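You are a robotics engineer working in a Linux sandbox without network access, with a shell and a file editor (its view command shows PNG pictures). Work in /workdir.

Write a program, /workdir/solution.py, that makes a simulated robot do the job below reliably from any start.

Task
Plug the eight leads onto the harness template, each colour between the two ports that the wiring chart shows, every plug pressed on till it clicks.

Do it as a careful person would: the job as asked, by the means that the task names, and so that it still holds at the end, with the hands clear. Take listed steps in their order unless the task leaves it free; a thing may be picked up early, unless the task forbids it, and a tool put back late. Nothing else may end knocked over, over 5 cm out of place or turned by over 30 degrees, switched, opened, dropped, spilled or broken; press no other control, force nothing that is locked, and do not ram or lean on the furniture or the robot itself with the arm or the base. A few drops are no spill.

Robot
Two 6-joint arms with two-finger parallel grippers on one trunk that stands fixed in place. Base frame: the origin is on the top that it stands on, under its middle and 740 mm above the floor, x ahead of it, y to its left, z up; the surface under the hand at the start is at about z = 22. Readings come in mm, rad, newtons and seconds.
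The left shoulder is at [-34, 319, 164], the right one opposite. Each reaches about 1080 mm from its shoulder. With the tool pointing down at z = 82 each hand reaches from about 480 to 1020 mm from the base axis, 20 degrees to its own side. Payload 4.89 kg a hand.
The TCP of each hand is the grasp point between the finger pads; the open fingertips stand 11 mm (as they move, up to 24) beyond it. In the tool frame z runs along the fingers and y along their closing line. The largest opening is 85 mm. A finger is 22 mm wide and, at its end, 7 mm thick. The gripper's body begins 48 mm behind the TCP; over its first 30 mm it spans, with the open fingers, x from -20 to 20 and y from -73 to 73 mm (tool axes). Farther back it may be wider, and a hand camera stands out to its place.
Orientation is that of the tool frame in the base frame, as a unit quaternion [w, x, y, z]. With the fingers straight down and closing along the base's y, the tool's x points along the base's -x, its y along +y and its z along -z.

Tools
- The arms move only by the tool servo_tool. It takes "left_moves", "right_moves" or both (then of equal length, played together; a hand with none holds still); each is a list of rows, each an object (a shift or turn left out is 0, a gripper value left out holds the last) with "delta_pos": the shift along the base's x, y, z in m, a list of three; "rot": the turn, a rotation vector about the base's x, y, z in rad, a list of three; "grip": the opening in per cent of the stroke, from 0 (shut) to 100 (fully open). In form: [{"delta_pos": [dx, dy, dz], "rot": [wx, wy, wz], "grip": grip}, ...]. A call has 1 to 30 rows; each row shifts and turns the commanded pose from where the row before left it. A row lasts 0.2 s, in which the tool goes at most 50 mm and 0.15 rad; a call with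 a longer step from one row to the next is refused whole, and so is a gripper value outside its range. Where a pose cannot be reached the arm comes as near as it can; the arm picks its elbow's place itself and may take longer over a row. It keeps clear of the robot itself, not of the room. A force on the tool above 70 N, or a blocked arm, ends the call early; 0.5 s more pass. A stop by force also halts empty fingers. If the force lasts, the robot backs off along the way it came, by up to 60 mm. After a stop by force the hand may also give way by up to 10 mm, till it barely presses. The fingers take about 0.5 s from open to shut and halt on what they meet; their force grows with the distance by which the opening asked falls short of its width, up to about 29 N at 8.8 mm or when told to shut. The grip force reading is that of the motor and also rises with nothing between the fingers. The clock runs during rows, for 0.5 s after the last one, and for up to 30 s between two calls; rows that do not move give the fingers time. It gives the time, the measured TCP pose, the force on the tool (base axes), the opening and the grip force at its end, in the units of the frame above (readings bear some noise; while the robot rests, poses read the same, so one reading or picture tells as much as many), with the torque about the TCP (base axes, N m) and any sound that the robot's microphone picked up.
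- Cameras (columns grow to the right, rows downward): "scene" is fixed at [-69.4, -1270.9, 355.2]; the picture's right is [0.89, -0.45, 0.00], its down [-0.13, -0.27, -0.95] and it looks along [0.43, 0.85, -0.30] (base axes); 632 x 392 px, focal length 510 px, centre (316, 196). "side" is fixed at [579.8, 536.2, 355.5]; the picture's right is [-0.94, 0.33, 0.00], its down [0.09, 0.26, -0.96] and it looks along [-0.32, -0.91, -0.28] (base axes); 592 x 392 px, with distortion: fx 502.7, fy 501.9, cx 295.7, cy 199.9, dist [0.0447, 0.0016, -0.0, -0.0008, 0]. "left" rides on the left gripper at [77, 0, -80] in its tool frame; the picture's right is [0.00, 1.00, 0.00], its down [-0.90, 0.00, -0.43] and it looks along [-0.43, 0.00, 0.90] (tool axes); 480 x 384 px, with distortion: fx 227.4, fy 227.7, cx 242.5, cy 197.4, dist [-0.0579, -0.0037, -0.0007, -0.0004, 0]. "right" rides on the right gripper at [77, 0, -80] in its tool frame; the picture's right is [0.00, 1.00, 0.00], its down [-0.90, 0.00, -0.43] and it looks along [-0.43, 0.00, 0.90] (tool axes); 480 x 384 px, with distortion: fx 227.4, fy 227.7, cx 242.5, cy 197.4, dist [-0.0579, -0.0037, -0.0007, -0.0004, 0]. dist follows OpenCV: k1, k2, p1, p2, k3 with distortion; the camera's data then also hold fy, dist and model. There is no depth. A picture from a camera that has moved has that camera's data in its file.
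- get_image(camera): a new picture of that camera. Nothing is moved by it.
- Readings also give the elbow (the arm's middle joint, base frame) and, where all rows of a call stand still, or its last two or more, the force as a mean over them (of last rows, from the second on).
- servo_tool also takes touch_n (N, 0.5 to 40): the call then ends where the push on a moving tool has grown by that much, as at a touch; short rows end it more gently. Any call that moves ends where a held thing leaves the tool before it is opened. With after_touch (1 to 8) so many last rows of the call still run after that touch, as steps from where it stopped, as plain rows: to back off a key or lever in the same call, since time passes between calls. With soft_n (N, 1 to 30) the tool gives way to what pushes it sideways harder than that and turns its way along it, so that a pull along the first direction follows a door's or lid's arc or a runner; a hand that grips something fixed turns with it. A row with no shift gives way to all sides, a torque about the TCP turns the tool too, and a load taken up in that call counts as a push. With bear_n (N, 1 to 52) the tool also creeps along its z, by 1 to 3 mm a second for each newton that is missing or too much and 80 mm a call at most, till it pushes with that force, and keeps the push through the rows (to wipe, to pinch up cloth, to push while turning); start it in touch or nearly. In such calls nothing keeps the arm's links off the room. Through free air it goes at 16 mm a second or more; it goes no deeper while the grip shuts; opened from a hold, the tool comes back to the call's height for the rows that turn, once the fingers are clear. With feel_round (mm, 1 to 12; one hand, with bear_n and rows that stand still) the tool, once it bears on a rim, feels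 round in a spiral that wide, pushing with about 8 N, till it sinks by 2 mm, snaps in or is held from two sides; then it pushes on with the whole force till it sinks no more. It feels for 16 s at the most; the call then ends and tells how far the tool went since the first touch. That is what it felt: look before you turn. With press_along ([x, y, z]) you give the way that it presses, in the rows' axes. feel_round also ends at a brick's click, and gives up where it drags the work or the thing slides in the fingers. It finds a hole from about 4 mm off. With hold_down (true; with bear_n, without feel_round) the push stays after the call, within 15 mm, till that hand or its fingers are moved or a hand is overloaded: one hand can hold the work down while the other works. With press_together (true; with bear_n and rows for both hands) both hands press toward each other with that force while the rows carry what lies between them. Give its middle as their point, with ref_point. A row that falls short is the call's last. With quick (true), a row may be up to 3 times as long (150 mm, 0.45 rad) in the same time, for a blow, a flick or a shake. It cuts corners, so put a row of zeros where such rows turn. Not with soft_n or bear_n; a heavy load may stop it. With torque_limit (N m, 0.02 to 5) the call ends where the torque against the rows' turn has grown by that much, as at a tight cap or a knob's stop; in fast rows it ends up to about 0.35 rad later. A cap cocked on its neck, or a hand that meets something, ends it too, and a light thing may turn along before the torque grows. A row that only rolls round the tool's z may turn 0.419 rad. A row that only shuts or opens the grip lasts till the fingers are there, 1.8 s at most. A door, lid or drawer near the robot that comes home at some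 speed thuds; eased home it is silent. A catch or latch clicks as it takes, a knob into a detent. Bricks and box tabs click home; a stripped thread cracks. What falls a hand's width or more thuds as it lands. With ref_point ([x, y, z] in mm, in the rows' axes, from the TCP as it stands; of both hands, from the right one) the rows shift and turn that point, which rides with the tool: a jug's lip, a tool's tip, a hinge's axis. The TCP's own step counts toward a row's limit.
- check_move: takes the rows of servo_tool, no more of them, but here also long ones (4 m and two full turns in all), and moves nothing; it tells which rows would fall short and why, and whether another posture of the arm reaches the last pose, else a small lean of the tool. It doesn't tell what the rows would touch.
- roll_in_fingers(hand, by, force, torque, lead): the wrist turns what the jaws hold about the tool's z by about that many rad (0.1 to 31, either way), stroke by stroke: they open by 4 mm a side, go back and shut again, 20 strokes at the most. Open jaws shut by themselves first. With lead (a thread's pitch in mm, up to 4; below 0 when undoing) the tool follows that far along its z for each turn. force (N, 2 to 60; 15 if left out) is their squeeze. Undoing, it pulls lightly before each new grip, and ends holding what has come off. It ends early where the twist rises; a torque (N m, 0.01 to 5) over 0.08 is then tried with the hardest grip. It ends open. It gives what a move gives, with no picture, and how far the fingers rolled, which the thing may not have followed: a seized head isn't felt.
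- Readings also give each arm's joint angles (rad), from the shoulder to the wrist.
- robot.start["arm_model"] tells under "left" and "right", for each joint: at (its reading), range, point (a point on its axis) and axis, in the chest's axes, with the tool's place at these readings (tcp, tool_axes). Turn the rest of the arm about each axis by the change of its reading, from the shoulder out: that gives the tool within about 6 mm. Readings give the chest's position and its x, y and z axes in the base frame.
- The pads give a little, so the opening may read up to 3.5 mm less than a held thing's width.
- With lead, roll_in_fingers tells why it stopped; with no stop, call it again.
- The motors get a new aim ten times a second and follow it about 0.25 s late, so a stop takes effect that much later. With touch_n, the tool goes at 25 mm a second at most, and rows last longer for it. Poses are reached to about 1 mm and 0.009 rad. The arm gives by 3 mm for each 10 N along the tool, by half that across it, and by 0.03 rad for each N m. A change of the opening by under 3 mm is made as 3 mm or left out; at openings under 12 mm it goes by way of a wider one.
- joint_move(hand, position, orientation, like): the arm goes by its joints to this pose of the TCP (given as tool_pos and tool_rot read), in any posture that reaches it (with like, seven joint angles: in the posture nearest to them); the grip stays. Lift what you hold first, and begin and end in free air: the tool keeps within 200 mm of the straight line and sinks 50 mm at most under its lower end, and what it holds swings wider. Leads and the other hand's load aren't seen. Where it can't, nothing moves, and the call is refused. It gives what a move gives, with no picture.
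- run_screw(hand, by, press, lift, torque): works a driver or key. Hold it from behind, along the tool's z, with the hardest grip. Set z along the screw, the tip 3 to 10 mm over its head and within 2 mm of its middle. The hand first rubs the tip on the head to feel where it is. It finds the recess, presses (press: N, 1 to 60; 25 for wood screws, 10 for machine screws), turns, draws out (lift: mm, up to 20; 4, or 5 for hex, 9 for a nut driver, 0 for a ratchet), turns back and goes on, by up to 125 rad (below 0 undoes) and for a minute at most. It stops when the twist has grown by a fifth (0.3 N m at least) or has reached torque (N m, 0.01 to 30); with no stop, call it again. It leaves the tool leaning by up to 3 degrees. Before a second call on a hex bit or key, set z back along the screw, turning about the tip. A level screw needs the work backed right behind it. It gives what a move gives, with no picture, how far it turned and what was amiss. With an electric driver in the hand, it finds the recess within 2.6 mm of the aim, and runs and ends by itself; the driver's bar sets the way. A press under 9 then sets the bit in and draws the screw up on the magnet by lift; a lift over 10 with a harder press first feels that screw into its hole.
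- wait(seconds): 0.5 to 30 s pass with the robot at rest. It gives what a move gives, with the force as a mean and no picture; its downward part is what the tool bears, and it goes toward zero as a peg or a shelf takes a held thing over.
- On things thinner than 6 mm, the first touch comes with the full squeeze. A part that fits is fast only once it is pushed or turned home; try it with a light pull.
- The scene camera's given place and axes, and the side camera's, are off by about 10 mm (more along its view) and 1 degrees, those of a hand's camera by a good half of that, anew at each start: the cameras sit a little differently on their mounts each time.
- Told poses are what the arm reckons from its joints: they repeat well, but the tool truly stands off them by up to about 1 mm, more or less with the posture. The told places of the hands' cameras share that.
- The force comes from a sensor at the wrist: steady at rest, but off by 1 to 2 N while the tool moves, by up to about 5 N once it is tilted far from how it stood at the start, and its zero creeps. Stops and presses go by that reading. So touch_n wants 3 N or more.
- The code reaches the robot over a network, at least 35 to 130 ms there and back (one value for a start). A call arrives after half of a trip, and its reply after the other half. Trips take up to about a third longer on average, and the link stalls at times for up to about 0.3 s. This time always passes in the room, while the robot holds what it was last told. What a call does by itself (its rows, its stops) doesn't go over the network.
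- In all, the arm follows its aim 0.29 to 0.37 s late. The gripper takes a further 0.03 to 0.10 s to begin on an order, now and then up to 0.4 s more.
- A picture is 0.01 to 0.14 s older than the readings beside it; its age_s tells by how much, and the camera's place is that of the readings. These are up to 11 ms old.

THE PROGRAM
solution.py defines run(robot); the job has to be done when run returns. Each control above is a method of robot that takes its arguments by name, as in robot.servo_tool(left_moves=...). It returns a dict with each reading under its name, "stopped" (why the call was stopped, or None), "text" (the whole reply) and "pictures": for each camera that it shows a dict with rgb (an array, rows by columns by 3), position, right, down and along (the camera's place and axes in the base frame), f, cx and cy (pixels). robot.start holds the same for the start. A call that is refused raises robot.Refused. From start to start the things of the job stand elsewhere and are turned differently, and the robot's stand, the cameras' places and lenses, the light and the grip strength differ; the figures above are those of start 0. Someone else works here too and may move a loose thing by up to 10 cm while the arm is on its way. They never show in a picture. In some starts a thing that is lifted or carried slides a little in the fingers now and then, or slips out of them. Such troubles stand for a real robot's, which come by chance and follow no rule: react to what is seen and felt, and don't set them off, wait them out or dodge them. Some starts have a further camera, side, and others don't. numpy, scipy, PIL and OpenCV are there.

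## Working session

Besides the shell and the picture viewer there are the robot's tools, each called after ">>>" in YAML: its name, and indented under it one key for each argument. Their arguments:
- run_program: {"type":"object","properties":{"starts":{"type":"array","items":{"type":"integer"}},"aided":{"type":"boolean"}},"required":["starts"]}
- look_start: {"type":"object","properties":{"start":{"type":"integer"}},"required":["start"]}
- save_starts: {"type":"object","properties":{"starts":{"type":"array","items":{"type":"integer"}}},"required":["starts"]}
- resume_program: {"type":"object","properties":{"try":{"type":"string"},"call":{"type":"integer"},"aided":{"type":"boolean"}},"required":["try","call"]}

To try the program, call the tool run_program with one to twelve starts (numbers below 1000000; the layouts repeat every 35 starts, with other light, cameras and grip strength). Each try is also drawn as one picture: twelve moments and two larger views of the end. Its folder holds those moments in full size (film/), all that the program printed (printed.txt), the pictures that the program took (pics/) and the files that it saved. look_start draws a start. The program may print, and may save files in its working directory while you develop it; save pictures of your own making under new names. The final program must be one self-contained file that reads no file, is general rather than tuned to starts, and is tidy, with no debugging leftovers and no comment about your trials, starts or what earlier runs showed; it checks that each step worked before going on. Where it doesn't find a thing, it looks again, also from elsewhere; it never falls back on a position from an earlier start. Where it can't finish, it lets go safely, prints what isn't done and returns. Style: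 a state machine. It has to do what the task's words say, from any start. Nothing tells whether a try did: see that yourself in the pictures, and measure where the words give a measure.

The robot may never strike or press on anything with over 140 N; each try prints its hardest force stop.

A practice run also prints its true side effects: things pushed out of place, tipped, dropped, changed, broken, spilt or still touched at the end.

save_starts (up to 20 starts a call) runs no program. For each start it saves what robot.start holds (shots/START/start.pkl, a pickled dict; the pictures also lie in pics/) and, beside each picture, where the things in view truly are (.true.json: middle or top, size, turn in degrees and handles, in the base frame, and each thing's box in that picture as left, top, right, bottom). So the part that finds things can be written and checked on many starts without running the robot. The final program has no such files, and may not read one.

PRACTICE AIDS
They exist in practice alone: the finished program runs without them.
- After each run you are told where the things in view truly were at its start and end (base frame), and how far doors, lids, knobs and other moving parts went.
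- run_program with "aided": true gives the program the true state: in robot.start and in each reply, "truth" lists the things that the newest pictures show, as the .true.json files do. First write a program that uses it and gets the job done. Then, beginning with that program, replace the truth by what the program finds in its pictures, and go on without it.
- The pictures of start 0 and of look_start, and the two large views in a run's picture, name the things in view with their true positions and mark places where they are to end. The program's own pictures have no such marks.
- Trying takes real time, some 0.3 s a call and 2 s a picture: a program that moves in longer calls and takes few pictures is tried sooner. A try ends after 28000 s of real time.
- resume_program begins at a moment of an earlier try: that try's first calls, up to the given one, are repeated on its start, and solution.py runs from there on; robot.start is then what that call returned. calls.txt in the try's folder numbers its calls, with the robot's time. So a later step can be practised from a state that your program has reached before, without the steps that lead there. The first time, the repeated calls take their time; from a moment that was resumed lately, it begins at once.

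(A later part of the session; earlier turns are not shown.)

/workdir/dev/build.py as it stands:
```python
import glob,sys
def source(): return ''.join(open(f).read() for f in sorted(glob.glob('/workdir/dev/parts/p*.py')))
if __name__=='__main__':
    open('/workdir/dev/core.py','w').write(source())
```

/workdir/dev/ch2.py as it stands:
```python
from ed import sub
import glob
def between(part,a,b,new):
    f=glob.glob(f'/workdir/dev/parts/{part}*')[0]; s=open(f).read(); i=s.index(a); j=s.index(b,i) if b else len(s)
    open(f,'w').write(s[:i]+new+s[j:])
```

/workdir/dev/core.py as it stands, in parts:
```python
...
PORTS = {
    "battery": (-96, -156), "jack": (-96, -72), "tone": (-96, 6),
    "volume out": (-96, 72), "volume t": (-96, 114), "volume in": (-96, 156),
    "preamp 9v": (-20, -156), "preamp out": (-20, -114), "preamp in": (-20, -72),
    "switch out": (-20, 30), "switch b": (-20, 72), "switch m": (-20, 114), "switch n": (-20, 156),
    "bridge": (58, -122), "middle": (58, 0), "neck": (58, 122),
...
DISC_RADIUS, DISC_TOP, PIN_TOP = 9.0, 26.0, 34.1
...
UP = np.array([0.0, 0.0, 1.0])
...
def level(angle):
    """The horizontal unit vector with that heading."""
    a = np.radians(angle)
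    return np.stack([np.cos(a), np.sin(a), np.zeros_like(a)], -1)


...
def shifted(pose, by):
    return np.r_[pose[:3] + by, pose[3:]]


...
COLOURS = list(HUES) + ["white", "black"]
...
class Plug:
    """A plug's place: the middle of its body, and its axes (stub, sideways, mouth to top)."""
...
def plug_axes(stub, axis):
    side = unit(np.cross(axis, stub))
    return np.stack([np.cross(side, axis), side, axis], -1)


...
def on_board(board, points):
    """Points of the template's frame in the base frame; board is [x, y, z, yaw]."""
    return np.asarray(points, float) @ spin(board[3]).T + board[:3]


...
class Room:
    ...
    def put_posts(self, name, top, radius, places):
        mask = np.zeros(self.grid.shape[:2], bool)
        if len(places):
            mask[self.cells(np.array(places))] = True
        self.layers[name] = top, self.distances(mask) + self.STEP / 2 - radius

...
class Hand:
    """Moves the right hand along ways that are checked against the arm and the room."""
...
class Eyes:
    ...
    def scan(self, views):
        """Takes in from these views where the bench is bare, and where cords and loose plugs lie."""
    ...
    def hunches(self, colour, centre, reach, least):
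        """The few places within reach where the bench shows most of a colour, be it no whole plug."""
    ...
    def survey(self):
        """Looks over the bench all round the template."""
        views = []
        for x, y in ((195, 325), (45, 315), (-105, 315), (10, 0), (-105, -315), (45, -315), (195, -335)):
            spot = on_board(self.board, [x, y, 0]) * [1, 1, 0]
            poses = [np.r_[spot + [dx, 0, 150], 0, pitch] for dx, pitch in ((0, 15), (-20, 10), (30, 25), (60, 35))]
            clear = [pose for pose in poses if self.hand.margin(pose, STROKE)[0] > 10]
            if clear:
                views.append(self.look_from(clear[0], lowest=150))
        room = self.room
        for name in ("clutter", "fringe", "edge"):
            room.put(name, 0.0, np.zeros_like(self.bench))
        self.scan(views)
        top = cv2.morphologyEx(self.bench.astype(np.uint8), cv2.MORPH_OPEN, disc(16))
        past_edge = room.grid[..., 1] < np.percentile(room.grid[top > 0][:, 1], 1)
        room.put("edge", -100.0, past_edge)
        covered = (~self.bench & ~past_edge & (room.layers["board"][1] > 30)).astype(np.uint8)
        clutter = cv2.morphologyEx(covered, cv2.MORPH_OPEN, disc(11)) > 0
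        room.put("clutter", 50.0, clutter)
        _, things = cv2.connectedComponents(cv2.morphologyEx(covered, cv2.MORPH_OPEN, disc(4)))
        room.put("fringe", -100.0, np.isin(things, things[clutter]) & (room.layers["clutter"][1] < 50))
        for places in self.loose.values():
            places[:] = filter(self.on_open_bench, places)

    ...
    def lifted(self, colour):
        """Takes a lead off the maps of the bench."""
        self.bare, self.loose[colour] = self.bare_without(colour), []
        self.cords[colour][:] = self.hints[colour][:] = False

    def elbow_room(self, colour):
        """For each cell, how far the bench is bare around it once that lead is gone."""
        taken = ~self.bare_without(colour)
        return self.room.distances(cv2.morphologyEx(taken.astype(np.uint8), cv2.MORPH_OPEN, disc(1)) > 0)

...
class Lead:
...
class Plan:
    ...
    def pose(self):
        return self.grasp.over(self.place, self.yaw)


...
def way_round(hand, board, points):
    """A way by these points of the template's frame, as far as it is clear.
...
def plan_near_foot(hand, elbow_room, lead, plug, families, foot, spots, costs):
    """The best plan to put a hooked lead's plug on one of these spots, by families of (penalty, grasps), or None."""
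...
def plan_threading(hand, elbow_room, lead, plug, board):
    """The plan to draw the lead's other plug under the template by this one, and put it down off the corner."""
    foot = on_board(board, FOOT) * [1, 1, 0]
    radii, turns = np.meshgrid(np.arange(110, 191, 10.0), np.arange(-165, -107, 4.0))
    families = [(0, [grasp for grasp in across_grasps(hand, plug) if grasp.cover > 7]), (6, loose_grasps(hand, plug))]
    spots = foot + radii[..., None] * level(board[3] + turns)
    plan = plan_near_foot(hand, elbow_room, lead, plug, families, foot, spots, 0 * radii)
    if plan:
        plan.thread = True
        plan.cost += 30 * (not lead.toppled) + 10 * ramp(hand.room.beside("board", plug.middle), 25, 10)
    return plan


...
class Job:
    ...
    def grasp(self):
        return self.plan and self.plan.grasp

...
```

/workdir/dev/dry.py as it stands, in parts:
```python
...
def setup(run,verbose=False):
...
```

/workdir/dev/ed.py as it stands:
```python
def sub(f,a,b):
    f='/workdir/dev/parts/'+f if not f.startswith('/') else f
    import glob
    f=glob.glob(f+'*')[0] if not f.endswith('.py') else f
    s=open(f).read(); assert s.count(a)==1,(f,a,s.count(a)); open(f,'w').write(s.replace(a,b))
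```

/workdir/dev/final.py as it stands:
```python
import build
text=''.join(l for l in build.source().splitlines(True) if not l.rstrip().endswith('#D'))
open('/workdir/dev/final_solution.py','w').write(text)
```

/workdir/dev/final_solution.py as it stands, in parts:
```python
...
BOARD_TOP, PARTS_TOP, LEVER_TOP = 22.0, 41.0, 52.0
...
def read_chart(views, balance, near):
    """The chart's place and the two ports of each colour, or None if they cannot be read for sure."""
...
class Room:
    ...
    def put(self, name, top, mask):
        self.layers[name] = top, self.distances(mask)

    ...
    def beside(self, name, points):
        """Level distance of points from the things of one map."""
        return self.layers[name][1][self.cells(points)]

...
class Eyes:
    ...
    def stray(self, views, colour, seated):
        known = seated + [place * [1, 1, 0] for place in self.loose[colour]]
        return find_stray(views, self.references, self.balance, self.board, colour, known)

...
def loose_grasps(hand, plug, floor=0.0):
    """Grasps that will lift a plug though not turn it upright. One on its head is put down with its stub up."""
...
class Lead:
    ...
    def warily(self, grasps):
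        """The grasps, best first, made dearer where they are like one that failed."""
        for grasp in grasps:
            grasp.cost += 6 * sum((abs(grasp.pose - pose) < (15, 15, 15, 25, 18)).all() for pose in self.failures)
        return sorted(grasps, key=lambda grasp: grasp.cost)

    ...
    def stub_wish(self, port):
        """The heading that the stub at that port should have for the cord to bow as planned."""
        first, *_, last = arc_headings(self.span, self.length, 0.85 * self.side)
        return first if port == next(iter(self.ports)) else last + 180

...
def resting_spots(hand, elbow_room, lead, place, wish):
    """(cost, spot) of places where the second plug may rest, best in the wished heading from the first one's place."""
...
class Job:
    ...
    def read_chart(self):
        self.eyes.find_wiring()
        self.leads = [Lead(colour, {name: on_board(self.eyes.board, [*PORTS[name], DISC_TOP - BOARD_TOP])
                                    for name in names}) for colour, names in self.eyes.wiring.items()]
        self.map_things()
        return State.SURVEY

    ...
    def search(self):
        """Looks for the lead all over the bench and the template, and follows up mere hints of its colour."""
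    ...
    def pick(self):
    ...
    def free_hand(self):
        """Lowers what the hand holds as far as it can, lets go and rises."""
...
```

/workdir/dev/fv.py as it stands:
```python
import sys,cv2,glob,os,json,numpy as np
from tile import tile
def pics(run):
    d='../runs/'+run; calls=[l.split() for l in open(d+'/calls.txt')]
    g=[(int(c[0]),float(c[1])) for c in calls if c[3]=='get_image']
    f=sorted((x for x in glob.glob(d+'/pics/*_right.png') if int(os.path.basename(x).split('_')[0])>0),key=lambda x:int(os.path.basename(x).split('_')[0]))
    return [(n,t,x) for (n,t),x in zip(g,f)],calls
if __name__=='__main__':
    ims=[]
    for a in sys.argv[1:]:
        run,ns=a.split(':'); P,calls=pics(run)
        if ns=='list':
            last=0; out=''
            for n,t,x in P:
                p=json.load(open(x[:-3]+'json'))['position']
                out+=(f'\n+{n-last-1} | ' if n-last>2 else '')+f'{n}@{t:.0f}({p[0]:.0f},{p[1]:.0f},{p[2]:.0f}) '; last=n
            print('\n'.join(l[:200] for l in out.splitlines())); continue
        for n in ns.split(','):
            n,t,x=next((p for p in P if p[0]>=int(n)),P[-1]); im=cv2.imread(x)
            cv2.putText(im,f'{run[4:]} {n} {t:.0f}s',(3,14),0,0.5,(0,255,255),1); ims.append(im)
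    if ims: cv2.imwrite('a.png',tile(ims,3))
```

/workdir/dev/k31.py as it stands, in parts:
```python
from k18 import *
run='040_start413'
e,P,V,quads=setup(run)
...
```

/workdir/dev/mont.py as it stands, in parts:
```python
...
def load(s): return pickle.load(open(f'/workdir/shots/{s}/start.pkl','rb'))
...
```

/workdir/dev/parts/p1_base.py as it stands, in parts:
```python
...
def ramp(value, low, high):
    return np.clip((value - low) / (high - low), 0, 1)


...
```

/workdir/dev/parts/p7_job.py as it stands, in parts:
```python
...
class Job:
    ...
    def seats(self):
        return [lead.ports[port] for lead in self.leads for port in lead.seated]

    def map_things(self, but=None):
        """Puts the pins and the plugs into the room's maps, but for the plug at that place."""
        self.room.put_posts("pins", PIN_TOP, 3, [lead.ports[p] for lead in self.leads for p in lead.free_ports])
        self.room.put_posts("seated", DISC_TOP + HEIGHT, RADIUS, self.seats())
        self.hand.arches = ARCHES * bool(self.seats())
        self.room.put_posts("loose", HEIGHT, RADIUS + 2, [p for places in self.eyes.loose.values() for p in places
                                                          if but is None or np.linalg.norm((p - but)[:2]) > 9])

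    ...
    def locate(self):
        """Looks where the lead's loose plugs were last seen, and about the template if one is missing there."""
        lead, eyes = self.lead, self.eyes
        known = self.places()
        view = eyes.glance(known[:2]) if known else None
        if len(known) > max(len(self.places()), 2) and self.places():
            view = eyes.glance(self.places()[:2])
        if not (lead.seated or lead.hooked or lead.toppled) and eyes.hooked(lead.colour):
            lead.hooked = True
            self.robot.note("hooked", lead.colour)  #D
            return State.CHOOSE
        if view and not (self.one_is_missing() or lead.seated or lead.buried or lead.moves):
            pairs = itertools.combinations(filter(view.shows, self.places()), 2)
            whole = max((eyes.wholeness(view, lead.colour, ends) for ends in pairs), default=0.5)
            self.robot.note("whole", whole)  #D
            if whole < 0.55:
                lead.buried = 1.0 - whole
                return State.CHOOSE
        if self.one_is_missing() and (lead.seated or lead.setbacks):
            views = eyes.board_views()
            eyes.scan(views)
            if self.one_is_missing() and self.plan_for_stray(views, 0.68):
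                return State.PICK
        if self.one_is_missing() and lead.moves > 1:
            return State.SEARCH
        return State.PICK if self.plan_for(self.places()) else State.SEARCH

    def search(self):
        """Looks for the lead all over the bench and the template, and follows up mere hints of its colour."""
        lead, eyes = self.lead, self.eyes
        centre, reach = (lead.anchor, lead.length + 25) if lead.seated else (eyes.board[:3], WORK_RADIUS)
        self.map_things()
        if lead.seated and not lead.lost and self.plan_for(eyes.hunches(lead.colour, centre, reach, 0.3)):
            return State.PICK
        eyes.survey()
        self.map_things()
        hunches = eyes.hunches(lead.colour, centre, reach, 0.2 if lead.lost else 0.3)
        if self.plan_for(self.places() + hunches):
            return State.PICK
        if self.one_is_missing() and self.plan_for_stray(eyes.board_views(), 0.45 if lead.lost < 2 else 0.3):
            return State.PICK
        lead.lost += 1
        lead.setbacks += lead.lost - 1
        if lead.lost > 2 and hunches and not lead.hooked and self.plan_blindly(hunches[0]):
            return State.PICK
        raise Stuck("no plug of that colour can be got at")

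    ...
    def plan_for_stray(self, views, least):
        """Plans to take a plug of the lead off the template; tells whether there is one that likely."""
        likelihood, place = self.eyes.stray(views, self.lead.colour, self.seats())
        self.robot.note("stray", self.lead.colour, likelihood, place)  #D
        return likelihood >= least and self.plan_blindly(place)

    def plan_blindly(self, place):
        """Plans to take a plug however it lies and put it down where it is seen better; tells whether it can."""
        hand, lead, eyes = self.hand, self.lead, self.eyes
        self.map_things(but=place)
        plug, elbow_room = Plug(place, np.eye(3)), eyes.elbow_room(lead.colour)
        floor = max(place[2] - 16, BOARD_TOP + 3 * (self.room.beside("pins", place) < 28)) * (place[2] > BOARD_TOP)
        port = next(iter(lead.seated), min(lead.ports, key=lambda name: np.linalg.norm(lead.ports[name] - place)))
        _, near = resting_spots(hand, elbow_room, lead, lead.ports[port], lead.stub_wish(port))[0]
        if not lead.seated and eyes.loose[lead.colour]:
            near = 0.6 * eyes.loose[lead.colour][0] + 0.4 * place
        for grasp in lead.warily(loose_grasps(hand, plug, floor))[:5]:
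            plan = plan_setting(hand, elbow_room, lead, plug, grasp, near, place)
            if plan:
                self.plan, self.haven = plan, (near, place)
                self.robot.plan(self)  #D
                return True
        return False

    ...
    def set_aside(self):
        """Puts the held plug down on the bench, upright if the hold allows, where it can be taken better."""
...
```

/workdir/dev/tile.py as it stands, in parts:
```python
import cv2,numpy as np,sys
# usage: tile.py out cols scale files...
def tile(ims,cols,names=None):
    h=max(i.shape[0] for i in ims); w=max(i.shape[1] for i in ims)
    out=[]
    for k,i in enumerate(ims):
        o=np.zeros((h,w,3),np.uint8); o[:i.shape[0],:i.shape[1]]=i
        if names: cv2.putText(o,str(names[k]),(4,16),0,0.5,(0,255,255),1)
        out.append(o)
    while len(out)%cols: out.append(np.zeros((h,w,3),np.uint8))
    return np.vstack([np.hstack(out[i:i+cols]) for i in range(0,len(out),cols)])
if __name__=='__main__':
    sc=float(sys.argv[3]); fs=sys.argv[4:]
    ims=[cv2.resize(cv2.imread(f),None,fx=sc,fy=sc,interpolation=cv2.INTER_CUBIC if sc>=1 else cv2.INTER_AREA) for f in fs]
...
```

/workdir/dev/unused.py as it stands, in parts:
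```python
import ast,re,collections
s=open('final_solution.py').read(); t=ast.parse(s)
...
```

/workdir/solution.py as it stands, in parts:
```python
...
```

View /workdir/dev/a.png

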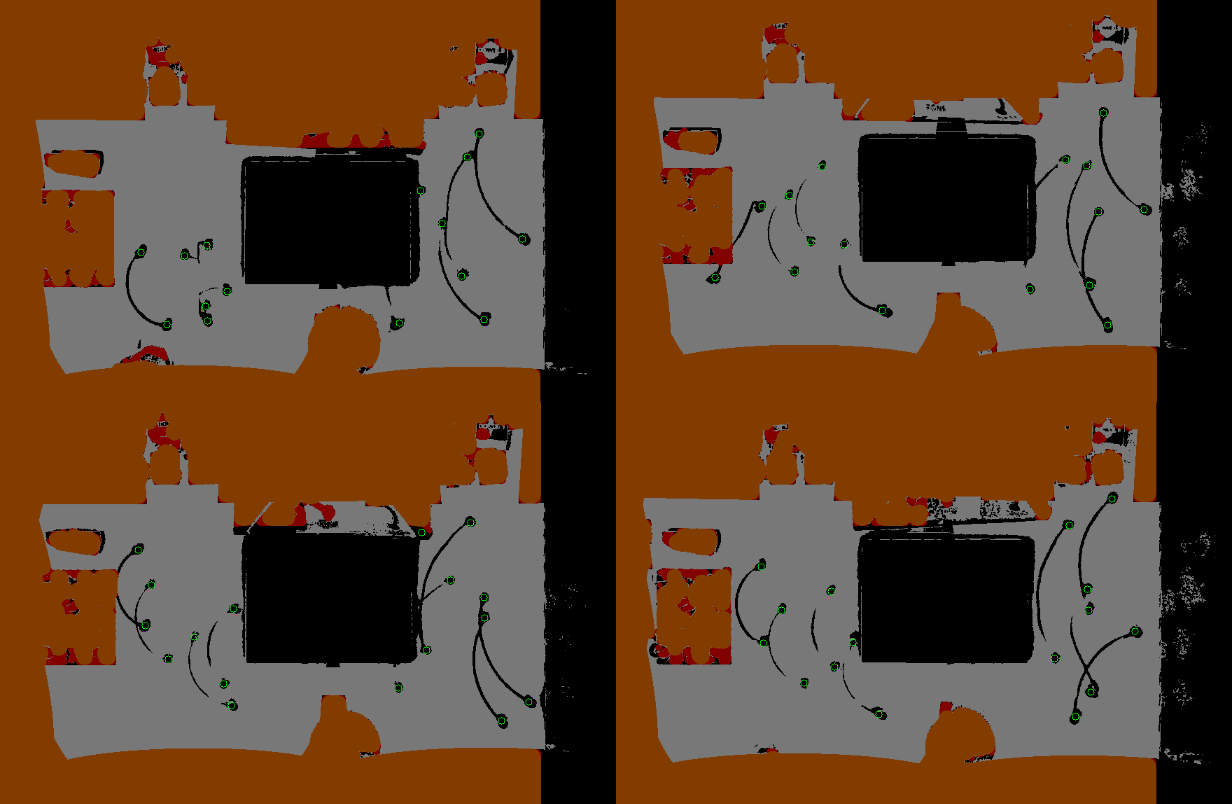

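```bash
cd /workdir/dev; export PYTHONPATH=$PYTHONPATH:.; cp final_040.py ../solution.py; cat > k33.py <<'E'
from k18 import *
import core
class Rb:
    start=pickle.load(open('../shots/14/start.pkl','rb'))
    def note(s,*a): pass
e,P,V,quads=setup('040_start413')
h=Hand(Rb()); h.room=e.room; e.hand=h
ports={n:on_board(e.board,[*PORTS[n],4]) for n in PORTS}
e.room.put_posts('pins',PIN_TOP,3,[ports['bridge']]); e.room.put_posts('seated',46,8,[p for n,p in ports.items() if n!='bridge']); e.room.put_posts('loose',20,10,[]); h.arches=88.
lead=Lead('blue',{n:ports[n] for n in ('bridge','switch b')},hooked=True,toppled=True)
for c in COLOURS:
    if c!='blue': e.lifted(c)
er=e.elbow_room('blue')
for xy in ((108,-536),(127,-536),(150,-540)):
    plug=Plug(np.r_[xy,12.],plug_axes(level(10.),UP))
    pl=plan_threading(h,er,lead,plug,e.board)
    print(xy,pl and (pl.cost,pl.grasp.pose,pl.grasp.cover,pl.pose))
    if pl:
        h.pose=shifted(pl.grasp.pose,40*UP)
        along = [(-155, -110, 70), (-155, 40, 70), (-205, 150, 45), (-255, 250, 25), (-275, 330, 25)]
        over, corner = [(-175, 20, 160), (-175, -130, 180)], [(-215, -190, 100)]
        out = [(-290, -260, 45), (-350, -400, 25)]
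        for name,pts in (('a0',along[:1]),('a',along[1:]),('over',over+corner),('out',out)):
            try: w=way_round(h,e.board,pts); h.pose=w[-1]; print('  ',name,len(w),len(pts),np.array(w).round().tolist())
            except Stuck as x: print('  ',name,x)
idx={p[0]:i for i,p in enumerate(P)}
def survey(n):
    sv=iter([V(i) for i in range(idx[n],idx[n]+7)]); e.look_from=lambda *a,**k:next(sv); h.margin=lambda *a:[99]; e.survey()
    print(n,{c:[p[:2].round().tolist() for p in e.loose[c]] for c in ('blue','black')},'hunch',e.hunches('black',e.board[:3],590,.3),e.hunches('blue',e.board[:3],590,.3))
e.scan([V(idx[1261])]); survey(1271); survey(1324)
E
timeout 250 python k33.py & python final.py; python unused.py; awk 'length>120' final_solution.py; timeout 280 python dry.py 1 2 | tail -4; wait
```

```text
once: ['pick', 'set_aside', 'recover', 'withdraw', 'find_template', 'choose', 'report', 'press', 'plug_in', 'lay_out', 'make_room', 'locate', 'search', 'check']
['print("Not done: no lead is plugged on, as the template or the chart could not be read.")', 'print(f"Not done: {\', \'.join(missing)}." if missing else "All eight leads are plugged on.")']
(108, -536) (np.float64(4.9302712452150566), array([ 100.4, -531.6,   10.8,  -30. ,   35. ]), np.float64(13.079076611483401), array([ 147. , -727.4,   10.8,   31.8,   35. ]))
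   a0 1 1 [[167.0, -493.0, 92.0, -30.0, 35.0]]
   a 4 4 [[187.0, -343.0, 92.0, 0.0, 45.0], [117.0, -233.0, 67.0, 15.0, 35.0], [67.0, -133.0, 47.0, 15.0, 35.0], [87.0, -53.0, 47.0, 15.0, 35.0]]
   over 3 3 [[167.0, -363.0, 207.0, 15.0, 45.0], [147.0, -513.0, 227.0, -15.0, 35.0], [107.0, -573.0, 122.0, -30.0, 35.0]]
   out 2 2 [[32.0, -643.0, 67.0, -45.0, 35.0], [-28.0, -783.0, 72.0, -30.0, 35.0]]
(127, -536) (np.float64(4.401041147836571), array([ 119.5, -531.7,   10.1, -210. ,  -30. ]), np.float64(13.088526951198729), array([ 147.1, -727.3,   10.1, -148.2,  -30. ]))
   a0 no clear way
   a no clear way
   over no clear way
   out no clear way
(150, -540) (np.float64(2.7469071416023603), array([ 141.4, -538.5,   10.8,  -10. ,   35. ]), np.float64(13.079076611483401), array([ 147.3, -727.9,   10.8,   36. ,   35. ]))
   a0 1 1 [[167.0, -493.0, 92.0, -30.0, 35.0]]
   a 4 4 [[187.0, -343.0, 92.0, 0.0, 45.0], [117.0, -233.0, 67.0, 15.0, 35.0], [67.0, -133.0, 47.0, 15.0, 35.0], [87.0, -53.0, 47.0, 15.0, 35.0]]
   over 3 3 [[167.0, -363.0, 207.0, 15.0, 45.0], [147.0, -513.0, 227.0, -15.0, 35.0], [107.0, -573.0, 122.0, -30.0, 35.0]]
   out 2 2 [[32.0, -643.0, 67.0, -45.0, 35.0], [-28.0, -783.0, 72.0, -30.0, 35.0]]
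1271 {'blue': [[392.0, -582.0], [107.0, -536.0]], 'black': []} hunch [array([144., -16.,  11.]), array([ 264. , -575.5,   11. ]), array([ 462. , -536.5,   11. ])] [array([ 108., -535.,   11.]), array([ 391.5, -583. ,   11. ]), array([ 132., -526.,   11.])]
1324 {'blue': [[391.0, -582.0], [108.0, -536.0]], 'black': []} hunch [array([144. , -14.5,  11. ]), array([ 262.5, -575.5,   11. ]), array([ 294. , -575.5,   11. ])] [array([ 108., -535.,   11.]), array([ 391.5, -583. ,   11. ]), array([ 165., -517.,   11.])]
== WITHDRAW blue
== REPORT blue
All eight leads are plugged on.
013_start2 1 cpu 25 sim 1183 aside 6 ['red', 'whi', 'bla', 'ora', 'pur', 'yel', 'gre', 'blu'] [] Counter({'4.0/58.0': 4, '4.0/66.0': 2})
```

```bash
cd /workdir/dev; export PYTHONPATH=$PYTHONPATH:.; cat > e53.py <<'E'
from ch2 import *
sub('p6','''    spots = foot + radii[..., None] * level(board[3] + turns)
    plan = plan_near_foot(''','''    for _, grasps in families:
        for grasp in grasps:
            grasp.cost += 12 * ramp(abs(grasp.pose[3]), 90, 150)   # turned that far, the hand cannot pass the base
    spots = foot + radii[..., None] * level(board[3] + turns)
    plan = plan_near_foot(''')
E
python e53.py; python build.py; (timeout 200 python k33.py | head -16 > k33.txt &) ; for r in 385 409 33; do echo "== $r"; python fv.py 040_start$r:list | awk '{n=NF-2; printf "%s %s n=%d; ", $1,$3,n} END {print ""}'; done; sleep 25; cat k33.txt
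```

```text
== 385
  n=-2; +2 3@6(323,-390,366) n=11; +15 65@144(482,-74,204) n=10; +11 141@254(380,-71,200) n=4; +15 163@296(466,-55,197) n=4; +18 188@366(316,-181,201) n=5; +14 211@427(349,-62,200) n=4; +15 233@473(363,-58,197) n=4; +14 254@510(435,-95,201) n=4; +14 275@553(357,-68,196) n=4; +14 296@591(347,-67,197) n=4; +14 317@626(335,-59,196) n=4; +14 338@666(365,-73,198) n=4; +14 359@702(340,-61,197) n=4; +14 380@742(367,-74,197) n=4; +14 401@783(354,-66,197) n=4; +22 430@837(312,-47,196) n=4; +18 455@889(298,-732,230) n=4; +15 477@956(446,-85,202) n=4; +17 501@1013(316,-181,200) n=7; +13 527@1059(303,-154,201) n=7; +16 556@1121(318,-134,198) n=4; +15 578@1186(431,-681,200) n=4; +15 600@1234(343,-704,198) n=4; +16 623@1281(268,-777,200) n=4; +15 645@1350(440,-78,200) n=4; +14 666@1397(249,-88,198) n=4; +19 692@1458(335,-41,201) n=4; +15 714@1523(294,-658,200) n=4; +19 740@1576(445,-674,230) n=4; +21 768@1650(278,-671,200) n=4; +15 790@1688(408,-663,198) n=4; +19 816@1754(332,22,201) n=4; +14 837@1817(395,-131,200) n=4; +15 859@1864(226,-93,199) n=4; 
== 409
  n=-2; +2 3@5(323,-389,366) n=11; +15 61@120(416,-72,200) n=4; +16 84@166(336,-53,197) n=4; +16 107@210(430,-74,201) n=4; +16 130@258(387,-48,196) n=4; +17 154@308(275,-169,200) n=4; +14 175@367(421,-685,200) n=4; +17 199@415(228,-736,201) n=4; +15 221@488(453,-83,201) n=4; +15 243@534(247,-97,198) n=4; +19 269@594(405,-641,232) n=6; +14 294@664(179,-114,201) n=4; +14 315@708(199,-93,198) n=4; +17 339@764(434,-613,272) n=5; +17 365@842(293,-656,200) n=4; +15 387@890(303,-590,230) n=8; +11 413@931(461,-93,197) n=4; +14 434@998(433,-72,200) n=4; +15 456@1042(369,2,198) n=4; +16 479@1095(404,-602,270) n=5; +15 503@1173(497,-83,200) n=4; +15 525@1224(266,-51,197) n=4; +18 550@1291(303,-590,230) n=4; +11 568@1320(285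,-597,231) n=7; +30 611@1449(210,-643,200) n=9; +19 675@1572(308,-712,196) n=7; +19 707@1645(278,-773,227) n=7; +23 743@1740(398,-114,200) n=4; +15 765@1786(358,-91,195) n=4; +14 786@1826(389,-92,196) n=4; 
== 33
  n=-2; +2 3@5(321,-390,366) n=11; +12 64@91(369,-146,198) n=4; +15 86@149(229,-692,200) n=10; +15 122@201(234,-618,200) n=4; +10 139@229(304,-620,201) n=4; +14 160@265(290,-637,199) n=4; +15 182@304(239,-653,200) n=4; +31 220@393(284,-653,200) n=4; +14 241@430(251,-666,200) n=4; +15 263@471(274,-641,198) n=4; +21 291@525(354,-695,199) n=4; +16 314@569(227,-139,200) n=5; +14 337@633(289,-658,201) n=4; +16 360@682(228,-140,201) n=4; +14 381@740(391,-67,201) n=4; +16 404@784(467,-753,230) n=4; +14 425@853(449,-85,200) n=4; +14 446@896(426,-68,198) n=4; +15 468@936(285,-66,199) n=4; +18 493@994(294,-554,232) n=8; +14 522@1066(255,-671,200) n=4; +13 542@1098(280,-684,200) n=4; +14 563@1138(235,-683,199) n=4; +17 587@1200(294,-554,230) n=5; +14 610@1264(175,-115,201) n=4; +15 632@1306(267,-72,198) n=4; +13 652@1361(294,-555,232) n=6; +16 679@1444(493,-83,200) n=4; +14 700@1492(497,-69,196) n=4; +16 723@1555(314,-645,230) n=5; +14 746@1622(430,-74,200) n=4; 
(108, -536) (np.float64(4.9302712452150566), array([ 100.4, -531.6,   10.8,  -30. ,   35. ]), np.float64(13.079076611483401), array([ 147. , -727.4,   10.8,   31.8,   35. ]))
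   a0 1 1 [[167.0, -493.0, 92.0, -30.0, 35.0]]
   a 4 4 [[187.0, -343.0, 92.0, 0.0, 45.0], [117.0, -233.0, 67.0, 15.0, 35.0], [67.0, -133.0, 47.0, 15.0, 35.0], [87.0, -53.0, 47.0, 15.0, 35.0]]
   over 3 3 [[167.0, -363.0, 207.0, 15.0, 45.0], [147.0, -513.0, 227.0, -15.0, 35.0], [107.0, -573.0, 122.0, -30.0, 35.0]]
   out 2 2 [[32.0, -643.0, 67.0, -45.0, 35.0], [-28.0, -783.0, 72.0, -30.0, 35.0]]
(127, -536) (np.float64(4.764042326890746), array([ 119.4, -531.6,   10.8,  -30. ,   35. ]), np.float64(13.079076611483401), array([ 147. , -727.4,   10.8,   31.8,   35. ]))
   a0 1 1 [[167.0, -493.0, 92.0, -30.0, 35.0]]
   a 4 4 [[187.0, -343.0, 92.0, 0.0, 45.0], [117.0, -233.0, 67.0, 15.0, 35.0], [67.0, -133.0, 47.0, 15.0, 35.0], [87.0, -53.0, 47.0, 15.0, 35.0]]
   over 3 3 [[167.0, -363.0, 207.0, 15.0, 45.0], [147.0, -513.0, 227.0, -15.0, 35.0], [107.0, -573.0, 122.0, -30.0, 35.0]]
   out 2 2 [[32.0, -643.0, 67.0, -45.0, 35.0], [-28.0, -783.0, 72.0, -30.0, 35.0]]
(150, -540) (np.float64(2.7469071416023603), array([ 141.4, -538.5,   10.8,  -10. ,   35. ]), np.float64(13.079076611483401), array([ 147.3, -727.9,   10.8,   36. ,   35. ]))
   a0 1 1 [[167.0, -493.0, 92.0, -30.0, 35.0]]
   a 4 4 [[187.0, -343.0, 92.0, 0.0, 45.0], [117.0, -233.0, 67.0, 15.0, 35.0], [67.0, -133.0, 47.0, 15.0, 35.0], [87.0, -53.0, 47.0, 15.0, 35.0]]
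   over 3 3 [[167.0, -363.0, 207.0, 15.0, 45.0], [147.0, -513.0, 227.0, -15.0, 35.0], [107.0, -573.0, 122.0, -30.0, 35.0]]
   out 2 2 [[32.0, -643.0, 67.0, -45.0, 35.0], [-28.0, -783.0, 72.0, -30.0, 35.0]]
1271 {'blue': [[392.0, -582.0], [107.0, -536.0]], 'black': []} hunch [array([144., -16.,  11.]), array([ 264. , -575.5,   11. ]), array([ 462. , -536.5,   11. ])] [array([ 108., -535.,   11.]), array([ 391.5, -583. ,   11. ]), array([ 132., -526.,   11.])]
```

```bash
cd /workdir/dev; export PYTHONPATH=$PYTHONPATH:.; python fv.py 040_start385:211,233,254,275,296,317,338,359,380,401,403,430; python - <<'E'
import cv2
im=cv2.imread('a.png'); cv2.imwrite('a.png',im)
E
```

```text
(no output)
```

View /workdir/dev/a.png

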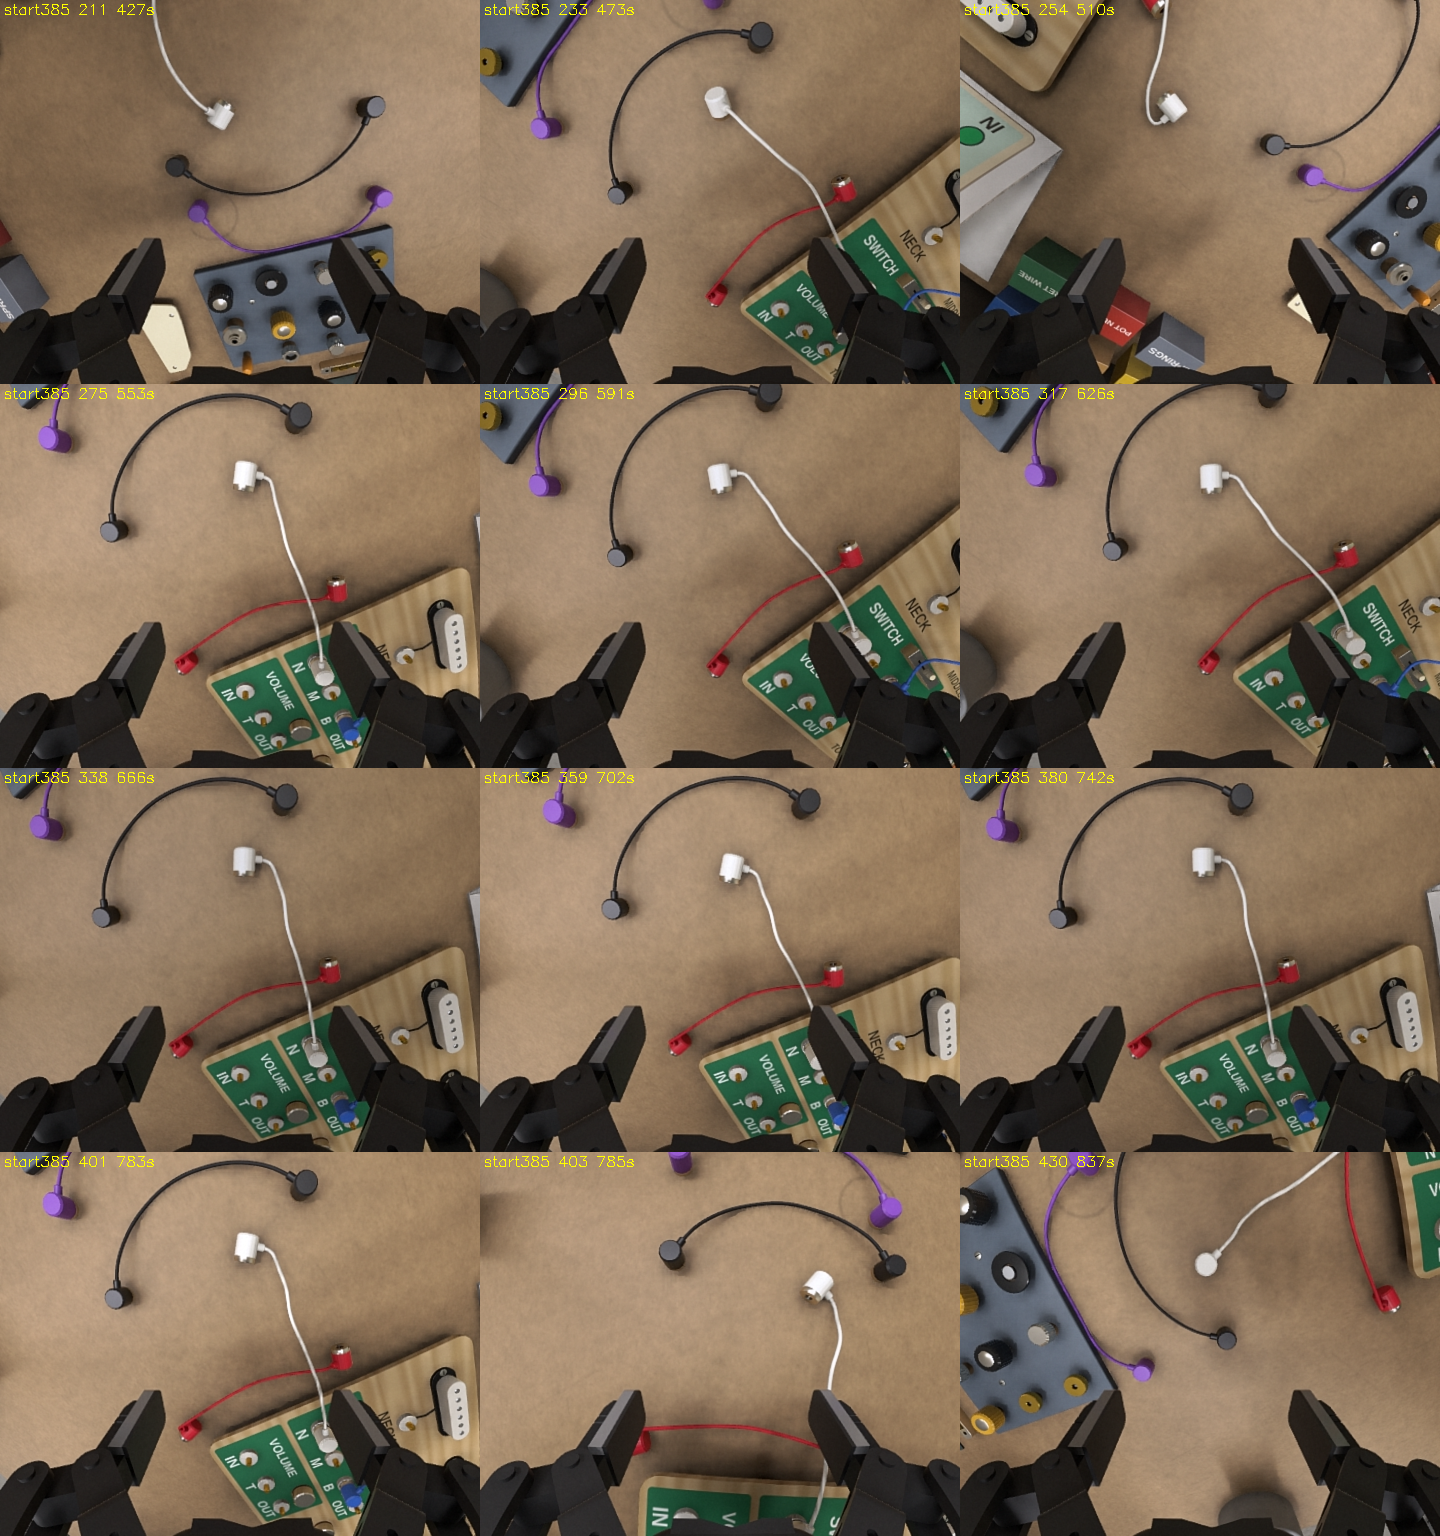

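```bash
cd /workdir/dev; export PYTHONPATH=$PYTHONPATH:.; grep -n "hunches(\|examine(\|on_open_bench\|\.rise(" parts/*.py; cat > k34.py <<'E'
from dry import *
J,H,E,R=setup('013_start2',True)
J.read_chart(); E.board_views=lambda:[]; E.scan=lambda v:None; E.examine=lambda c,p,l:(print('exam',c,p,l),None)[1]
for colour in ('green','black'):
    J.lead=next(l for l in J.leads if l.colour==colour); E.loose[colour]=[]
    for i in range(3):
        try: print(J.search(), J.lead.lost, J.lead.setbacks)
        except Stuck as x: print('stuck',x,J.lead.lost,J.lead.setbacks)
    s=J.pick(); print(s); print(getattr(J,s.name.lower())(),E.loose[colour]); J.free_hand(); print(H.pose)
E
timeout 200 python k34.py 2>&1 | tail -40; python final.py; python unused.py; awk 'length>120' final_solution.py; grep -n "#D\|robot.note\|robot.snap\|robot.keep" final_solution.py; python -c "import final_solution"; cp final_solution.py final_043.py; cp final_solution.py ../solution.py; diff final_040.py final_043.py | grep -c '^[<>]'
```

```text
parts/p5_look.py:167:                    and self.on_open_bench(place) and room.gap(place[None], skip=room.layers)[0] > 2):
parts/p5_look.py:175:    def hunches(self, colour, centre, reach, least):
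parts/p5_look.py:178:        allowed = (np.linalg.norm((room.grid - centre)[..., :2], axis=-1) < reach) & self.on_open_bench(room.grid)
parts/p5_look.py:208:            places[:] = filter(self.on_open_bench, places)
parts/p5_look.py:210:    def on_open_bench(self, places):
parts/p5_look.py:284:    def examine(self, colour, place, least):
parts/p7_job.py:169:        if lead.seated and not lead.lost and self.plan_for(eyes.hunches(lead.colour, centre, reach, 0.3)):
parts/p7_job.py:173:        hunches = eyes.hunches(lead.colour, centre, reach, 0.2 if lead.lost else 0.3)
parts/p7_job.py:242:            plug = eyes.examine(lead.colour, place, 0.3 if lead.lost and lead.colour in HUES else 0.45)
parts/p7_job.py:308:        self.hand.rise(self.hand.pose[2] + 32)
parts/p7_job.py:521:        self.hand.rise(DISC_TOP + HEIGHT + 35)
parts/p7_job.py:574:        hand.rise(max(hand.pose[2] + 10, 100))
exam green [ 493.5 -740.5   11. ] 0.45
stray green 0 None
stuck no plug of that colour can be got at 1 0
exam green [ 247.5 -803.5   11. ] 0.3
exam green [ 493.5 -740.5   11. ] 0.3
exam green [ 270. -790.   11.] 0.3
stray green 0 None
stuck no plug of that colour can be got at 2 1
exam green [ 247.5 -803.5   11. ] 0.3
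exam green [ 493.5 -740.5   11. ] 0.3
exam green [ 270. -790.   11.] 0.3
stray green 0 None
plan [ 247.5 -803.5   11. ] 0.0 [ 241.5 -803.5    3.2    0.     0. ] 0.0 0.0 3.0 [ 326.7 -122.8    4.3  -81.8    0. ]
State.PICK 3 3
State.SET_ASIDE
setting [ 326.7 -122.8    4.3  -81.8    0. ] False lean 0.0 from (array([ 327.6, -155.7,    0. ]), array([ 247.5, -803.5,   11. ]))
set at -1.5
State.CHOOSE [array([ 327.6, -128.7,   12. ])]
[ 326.7 -122.8  100.   -81.8    0. ]
exam black [471.  -4.  11.] 0.45
exam black [316.5 -58.   11. ] 0.45
exam black [412.5  20.   11. ] 0.45
stray black 0 None
stuck no plug of that colour can be got at 1 0
exam black [471.  -4.  11.] 0.45
exam black [316.5 -58.   11. ] 0.45
exam black [412.5  20.   11. ] 0.45
stray black 0 None
stuck no plug of that colour can be got at 2 1
exam black [471.  -4.  11.] 0.45
exam black [316.5 -58.   11. ] 0.45
exam black [412.5  20.   11. ] 0.45
stray black 0 None
plan [471.  -4.  11.] 0.0 [471.   -4.    3.2  -0.    0. ] 0.0 0.0 5.7 [ 251.7 -642.8    4.3   71.1    0. ]
State.PICK 3 3
State.SET_ASIDE
setting [ 251.7 -642.8    4.3   71.1    0. ] False lean 0.0 from (array([ 170.7, -534.8,    0. ]), array([471.,  -4.,  11.]))
set at -1.5
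State.CHOOSE [array([ 251.7, -642.8,   12. ])]
[ 251.7 -642.8  100.    71.1   -0. ]
once: ['press', 'check', 'make_room', 'choose', 'report', 'recover', 'plug_in', 'find_template', 'locate', 'set_aside', 'pick', 'search', 'lay_out', 'withdraw']
['print("Not done: no lead is plugged on, as the template or the chart could not be read.")', 'print(f"Not done: {\', \'.join(missing)}." if missing else "All eight leads are plugged on.")']
80
```

```bash
cd /workdir/dev; export PYTHONPATH=$PYTHONPATH:.; cat > e54.py <<'E'
from ch2 import *
sub('p5','''        room.put("fringe", -100.0, np.isin(things, things[clutter]) & (room.layers["clutter"][1] < 50))
''','''        fringe = np.isin(things, things[clutter & (things > 0)]) & (room.layers["clutter"][1] < 50)
        room.put("fringe", -100.0, clutter | fringe)
''')
between('p7','''        likelihood, place = self.eyes.stray(''','''        for grasp in lead.warily(loose_grasps(hand, plug, floor))[:5]:''','''        lead, eyes = self.lead, self.eyes
        likelihood, place = eyes.stray(views, lead.colour, self.seats())
        self.robot.note("stray", lead.colour, likelihood, place)  #D
        if likelihood < least:
            return False
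        self.map_things()
        floor = max(place[2] - 16, BOARD_TOP + 3 * (self.room.beside("pins", place) < 28))
        port = next(iter(lead.seated), min(lead.ports, key=lambda name: np.linalg.norm(lead.ports[name] - place)))
        _, near = resting_spots(self.hand, eyes.elbow_room(lead.colour), lead, lead.ports[port], lead.stub_wish(port))[0]
        if not lead.seated and eyes.loose[lead.colour]:
            near = 0.6 * eyes.loose[lead.colour][0] + 0.4 * place
        return self.plan_blindly(place, floor, near)

    def plan_blindly(self, place, floor, near):
        """Plans to take a plug however it lies and to put it down near another place; tells whether that can be."""
        hand, lead = self.hand, self.lead
        plug, elbow_room = Plug(place, np.eye(3)), self.eyes.elbow_room(lead.colour)
        self.map_things(but=place)
''')
sub('p7','self.plan_blindly(hunches[0]):','self.plan_blindly(hunches[0], 0.0, hunches[0]):')
sub('p7','''        _, near = resting_spots(self.hand, eyes.elbow_room(lead.colour), lead, lead.ports[port], lead.stub_wish(port))[0]
''','''        elbow_room = eyes.elbow_room(lead.colour)
        _, near = resting_spots(self.hand, elbow_room, lead, lead.ports[port], lead.stub_wish(port))[0]
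''')
E
python e54.py; python build.py; sed -n '/def plan_for_stray/,/carrying a plug/p' parts/p7_job.py; cat >> k34.py <<'E'
J.lead=next(l for l in J.leads if l.colour=='red'); E.stray=lambda *a:(0.9,on_board(E.board,[20,0,10])); print(J.plan_for_stray([],.5),J.pick(),J.set_aside())
E
timeout 200 python k34.py 2>&1 | grep -v "^exam\|^stray" | tail -22; timeout 250 python dry.py 1 2 | tail -2; python final.py; python unused.py | head -1; awk 'length>120' final_solution.py; grep -n "#D\|robot.note\|robot.snap\|robot.keep" final_solution.py; python -c "import final_solution"; cp final_solution.py final_043.py; cp final_solution.py ../solution.py
```

```text
    def plan_for_stray(self, views, least):
        """Plans to take a plug of the lead off the template; tells whether there is one that likely."""
        lead, eyes = self.lead, self.eyes
        likelihood, place = eyes.stray(views, lead.colour, self.seats())
        self.robot.note("stray", lead.colour, likelihood, place)  #D
        if likelihood < least:
            return False
        self.map_things()
        floor = max(place[2] - 16, BOARD_TOP + 3 * (self.room.beside("pins", place) < 28))
        port = next(iter(lead.seated), min(lead.ports, key=lambda name: np.linalg.norm(lead.ports[name] - place)))
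        elbow_room = eyes.elbow_room(lead.colour)
        _, near = resting_spots(self.hand, elbow_room, lead, lead.ports[port], lead.stub_wish(port))[0]
        if not lead.seated and eyes.loose[lead.colour]:
            near = 0.6 * eyes.loose[lead.colour][0] + 0.4 * place
        return self.plan_blindly(place, floor, near)

    def plan_blindly(self, place, floor, near):
        """Plans to take a plug however it lies and to put it down near another place; tells whether that can be."""
        hand, lead = self.hand, self.lead
        plug, elbow_room = Plug(place, np.eye(3)), self.eyes.elbow_room(lead.colour)
        self.map_things(but=place)
        for grasp in lead.warily(loose_grasps(hand, plug, floor))[:5]:
            plan = plan_setting(hand, elbow_room, lead, plug, grasp, near, place)
            if plan:
                self.plan, self.haven = plan, (near, place)
                self.robot.plan(self)  #D
                return True
        return False

    # -------------------------------------------------------- carrying a plug
stuck no plug of that colour can be got at 1 0
stuck no plug of that colour can be got at 2 1
plan [ 247.5 -803.5   11. ] 0.0 [ 241.5 -803.5    3.2    0.     0. ] 0.0 0.0 5.2 [ 180.8 -717.8    4.3  -52.1    0. ]
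State.PICK 3 3
State.SET_ASIDE
setting [ 180.8 -717.8    4.3  -52.1    0. ] False lean 0.0 from (array([ 247.5, -803.5,   11. ]), array([ 247.5, -803.5,   11. ]))
set at -1.5
State.CHOOSE [array([ 184.5, -722.5,   12. ])]
[ 180.8 -717.8  100.   -52.1    0. ]
stuck no plug of that colour can be got at 1 0
stuck no plug of that colour can be got at 2 1
plan [471.  -4.  11.] 0.0 [471.   -4.    3.2  -0.    0. ] 0.0 0.0 2.1 [417.  -31.    4.3  26.6   0. ]
State.PICK 3 3
State.SET_ASIDE
setting [417.  -31.    4.3  26.6   0. ] False lean 0.0 from (array([471.,  -4.,  11.]), array([471.,  -4.,  11.]))
set at -1.5
State.CHOOSE [array([417., -31.,  12.])]
[417.  -31.  100.   26.6  -0. ]
plan [ 390.6 -383.1   33.1] 0.0 [ 390.6 -383.1   25.2    0.     0. ] 0.0 0.0 5.8 [ 339.4 -131.     4.2  -78.5    0. ]
setting [ 339.4 -131.     4.2  -78.5    0. ] False lean 0.0 from (array([ 357.4, -266. ,   19.8]), array([ 390.6, -383.1,   33.1]))
set at -1.5
True State.SET_ASIDE State.CHOOSE
All eight leads are plugged on.
013_start2 1 cpu 26 sim 1183 aside 6 ['red', 'whi', 'bla', 'ora', 'pur', 'yel', 'gre', 'blu'] [] Counter({'4.0/58.0': 4, '4.0/66.0': 2})
once: ['report', 'check', 'locate', 'lay_out', 'press', 'withdraw', 'plug_in', 'set_aside', 'find_template', 'recover', 'pick', 'search', 'choose', 'make_room']
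```

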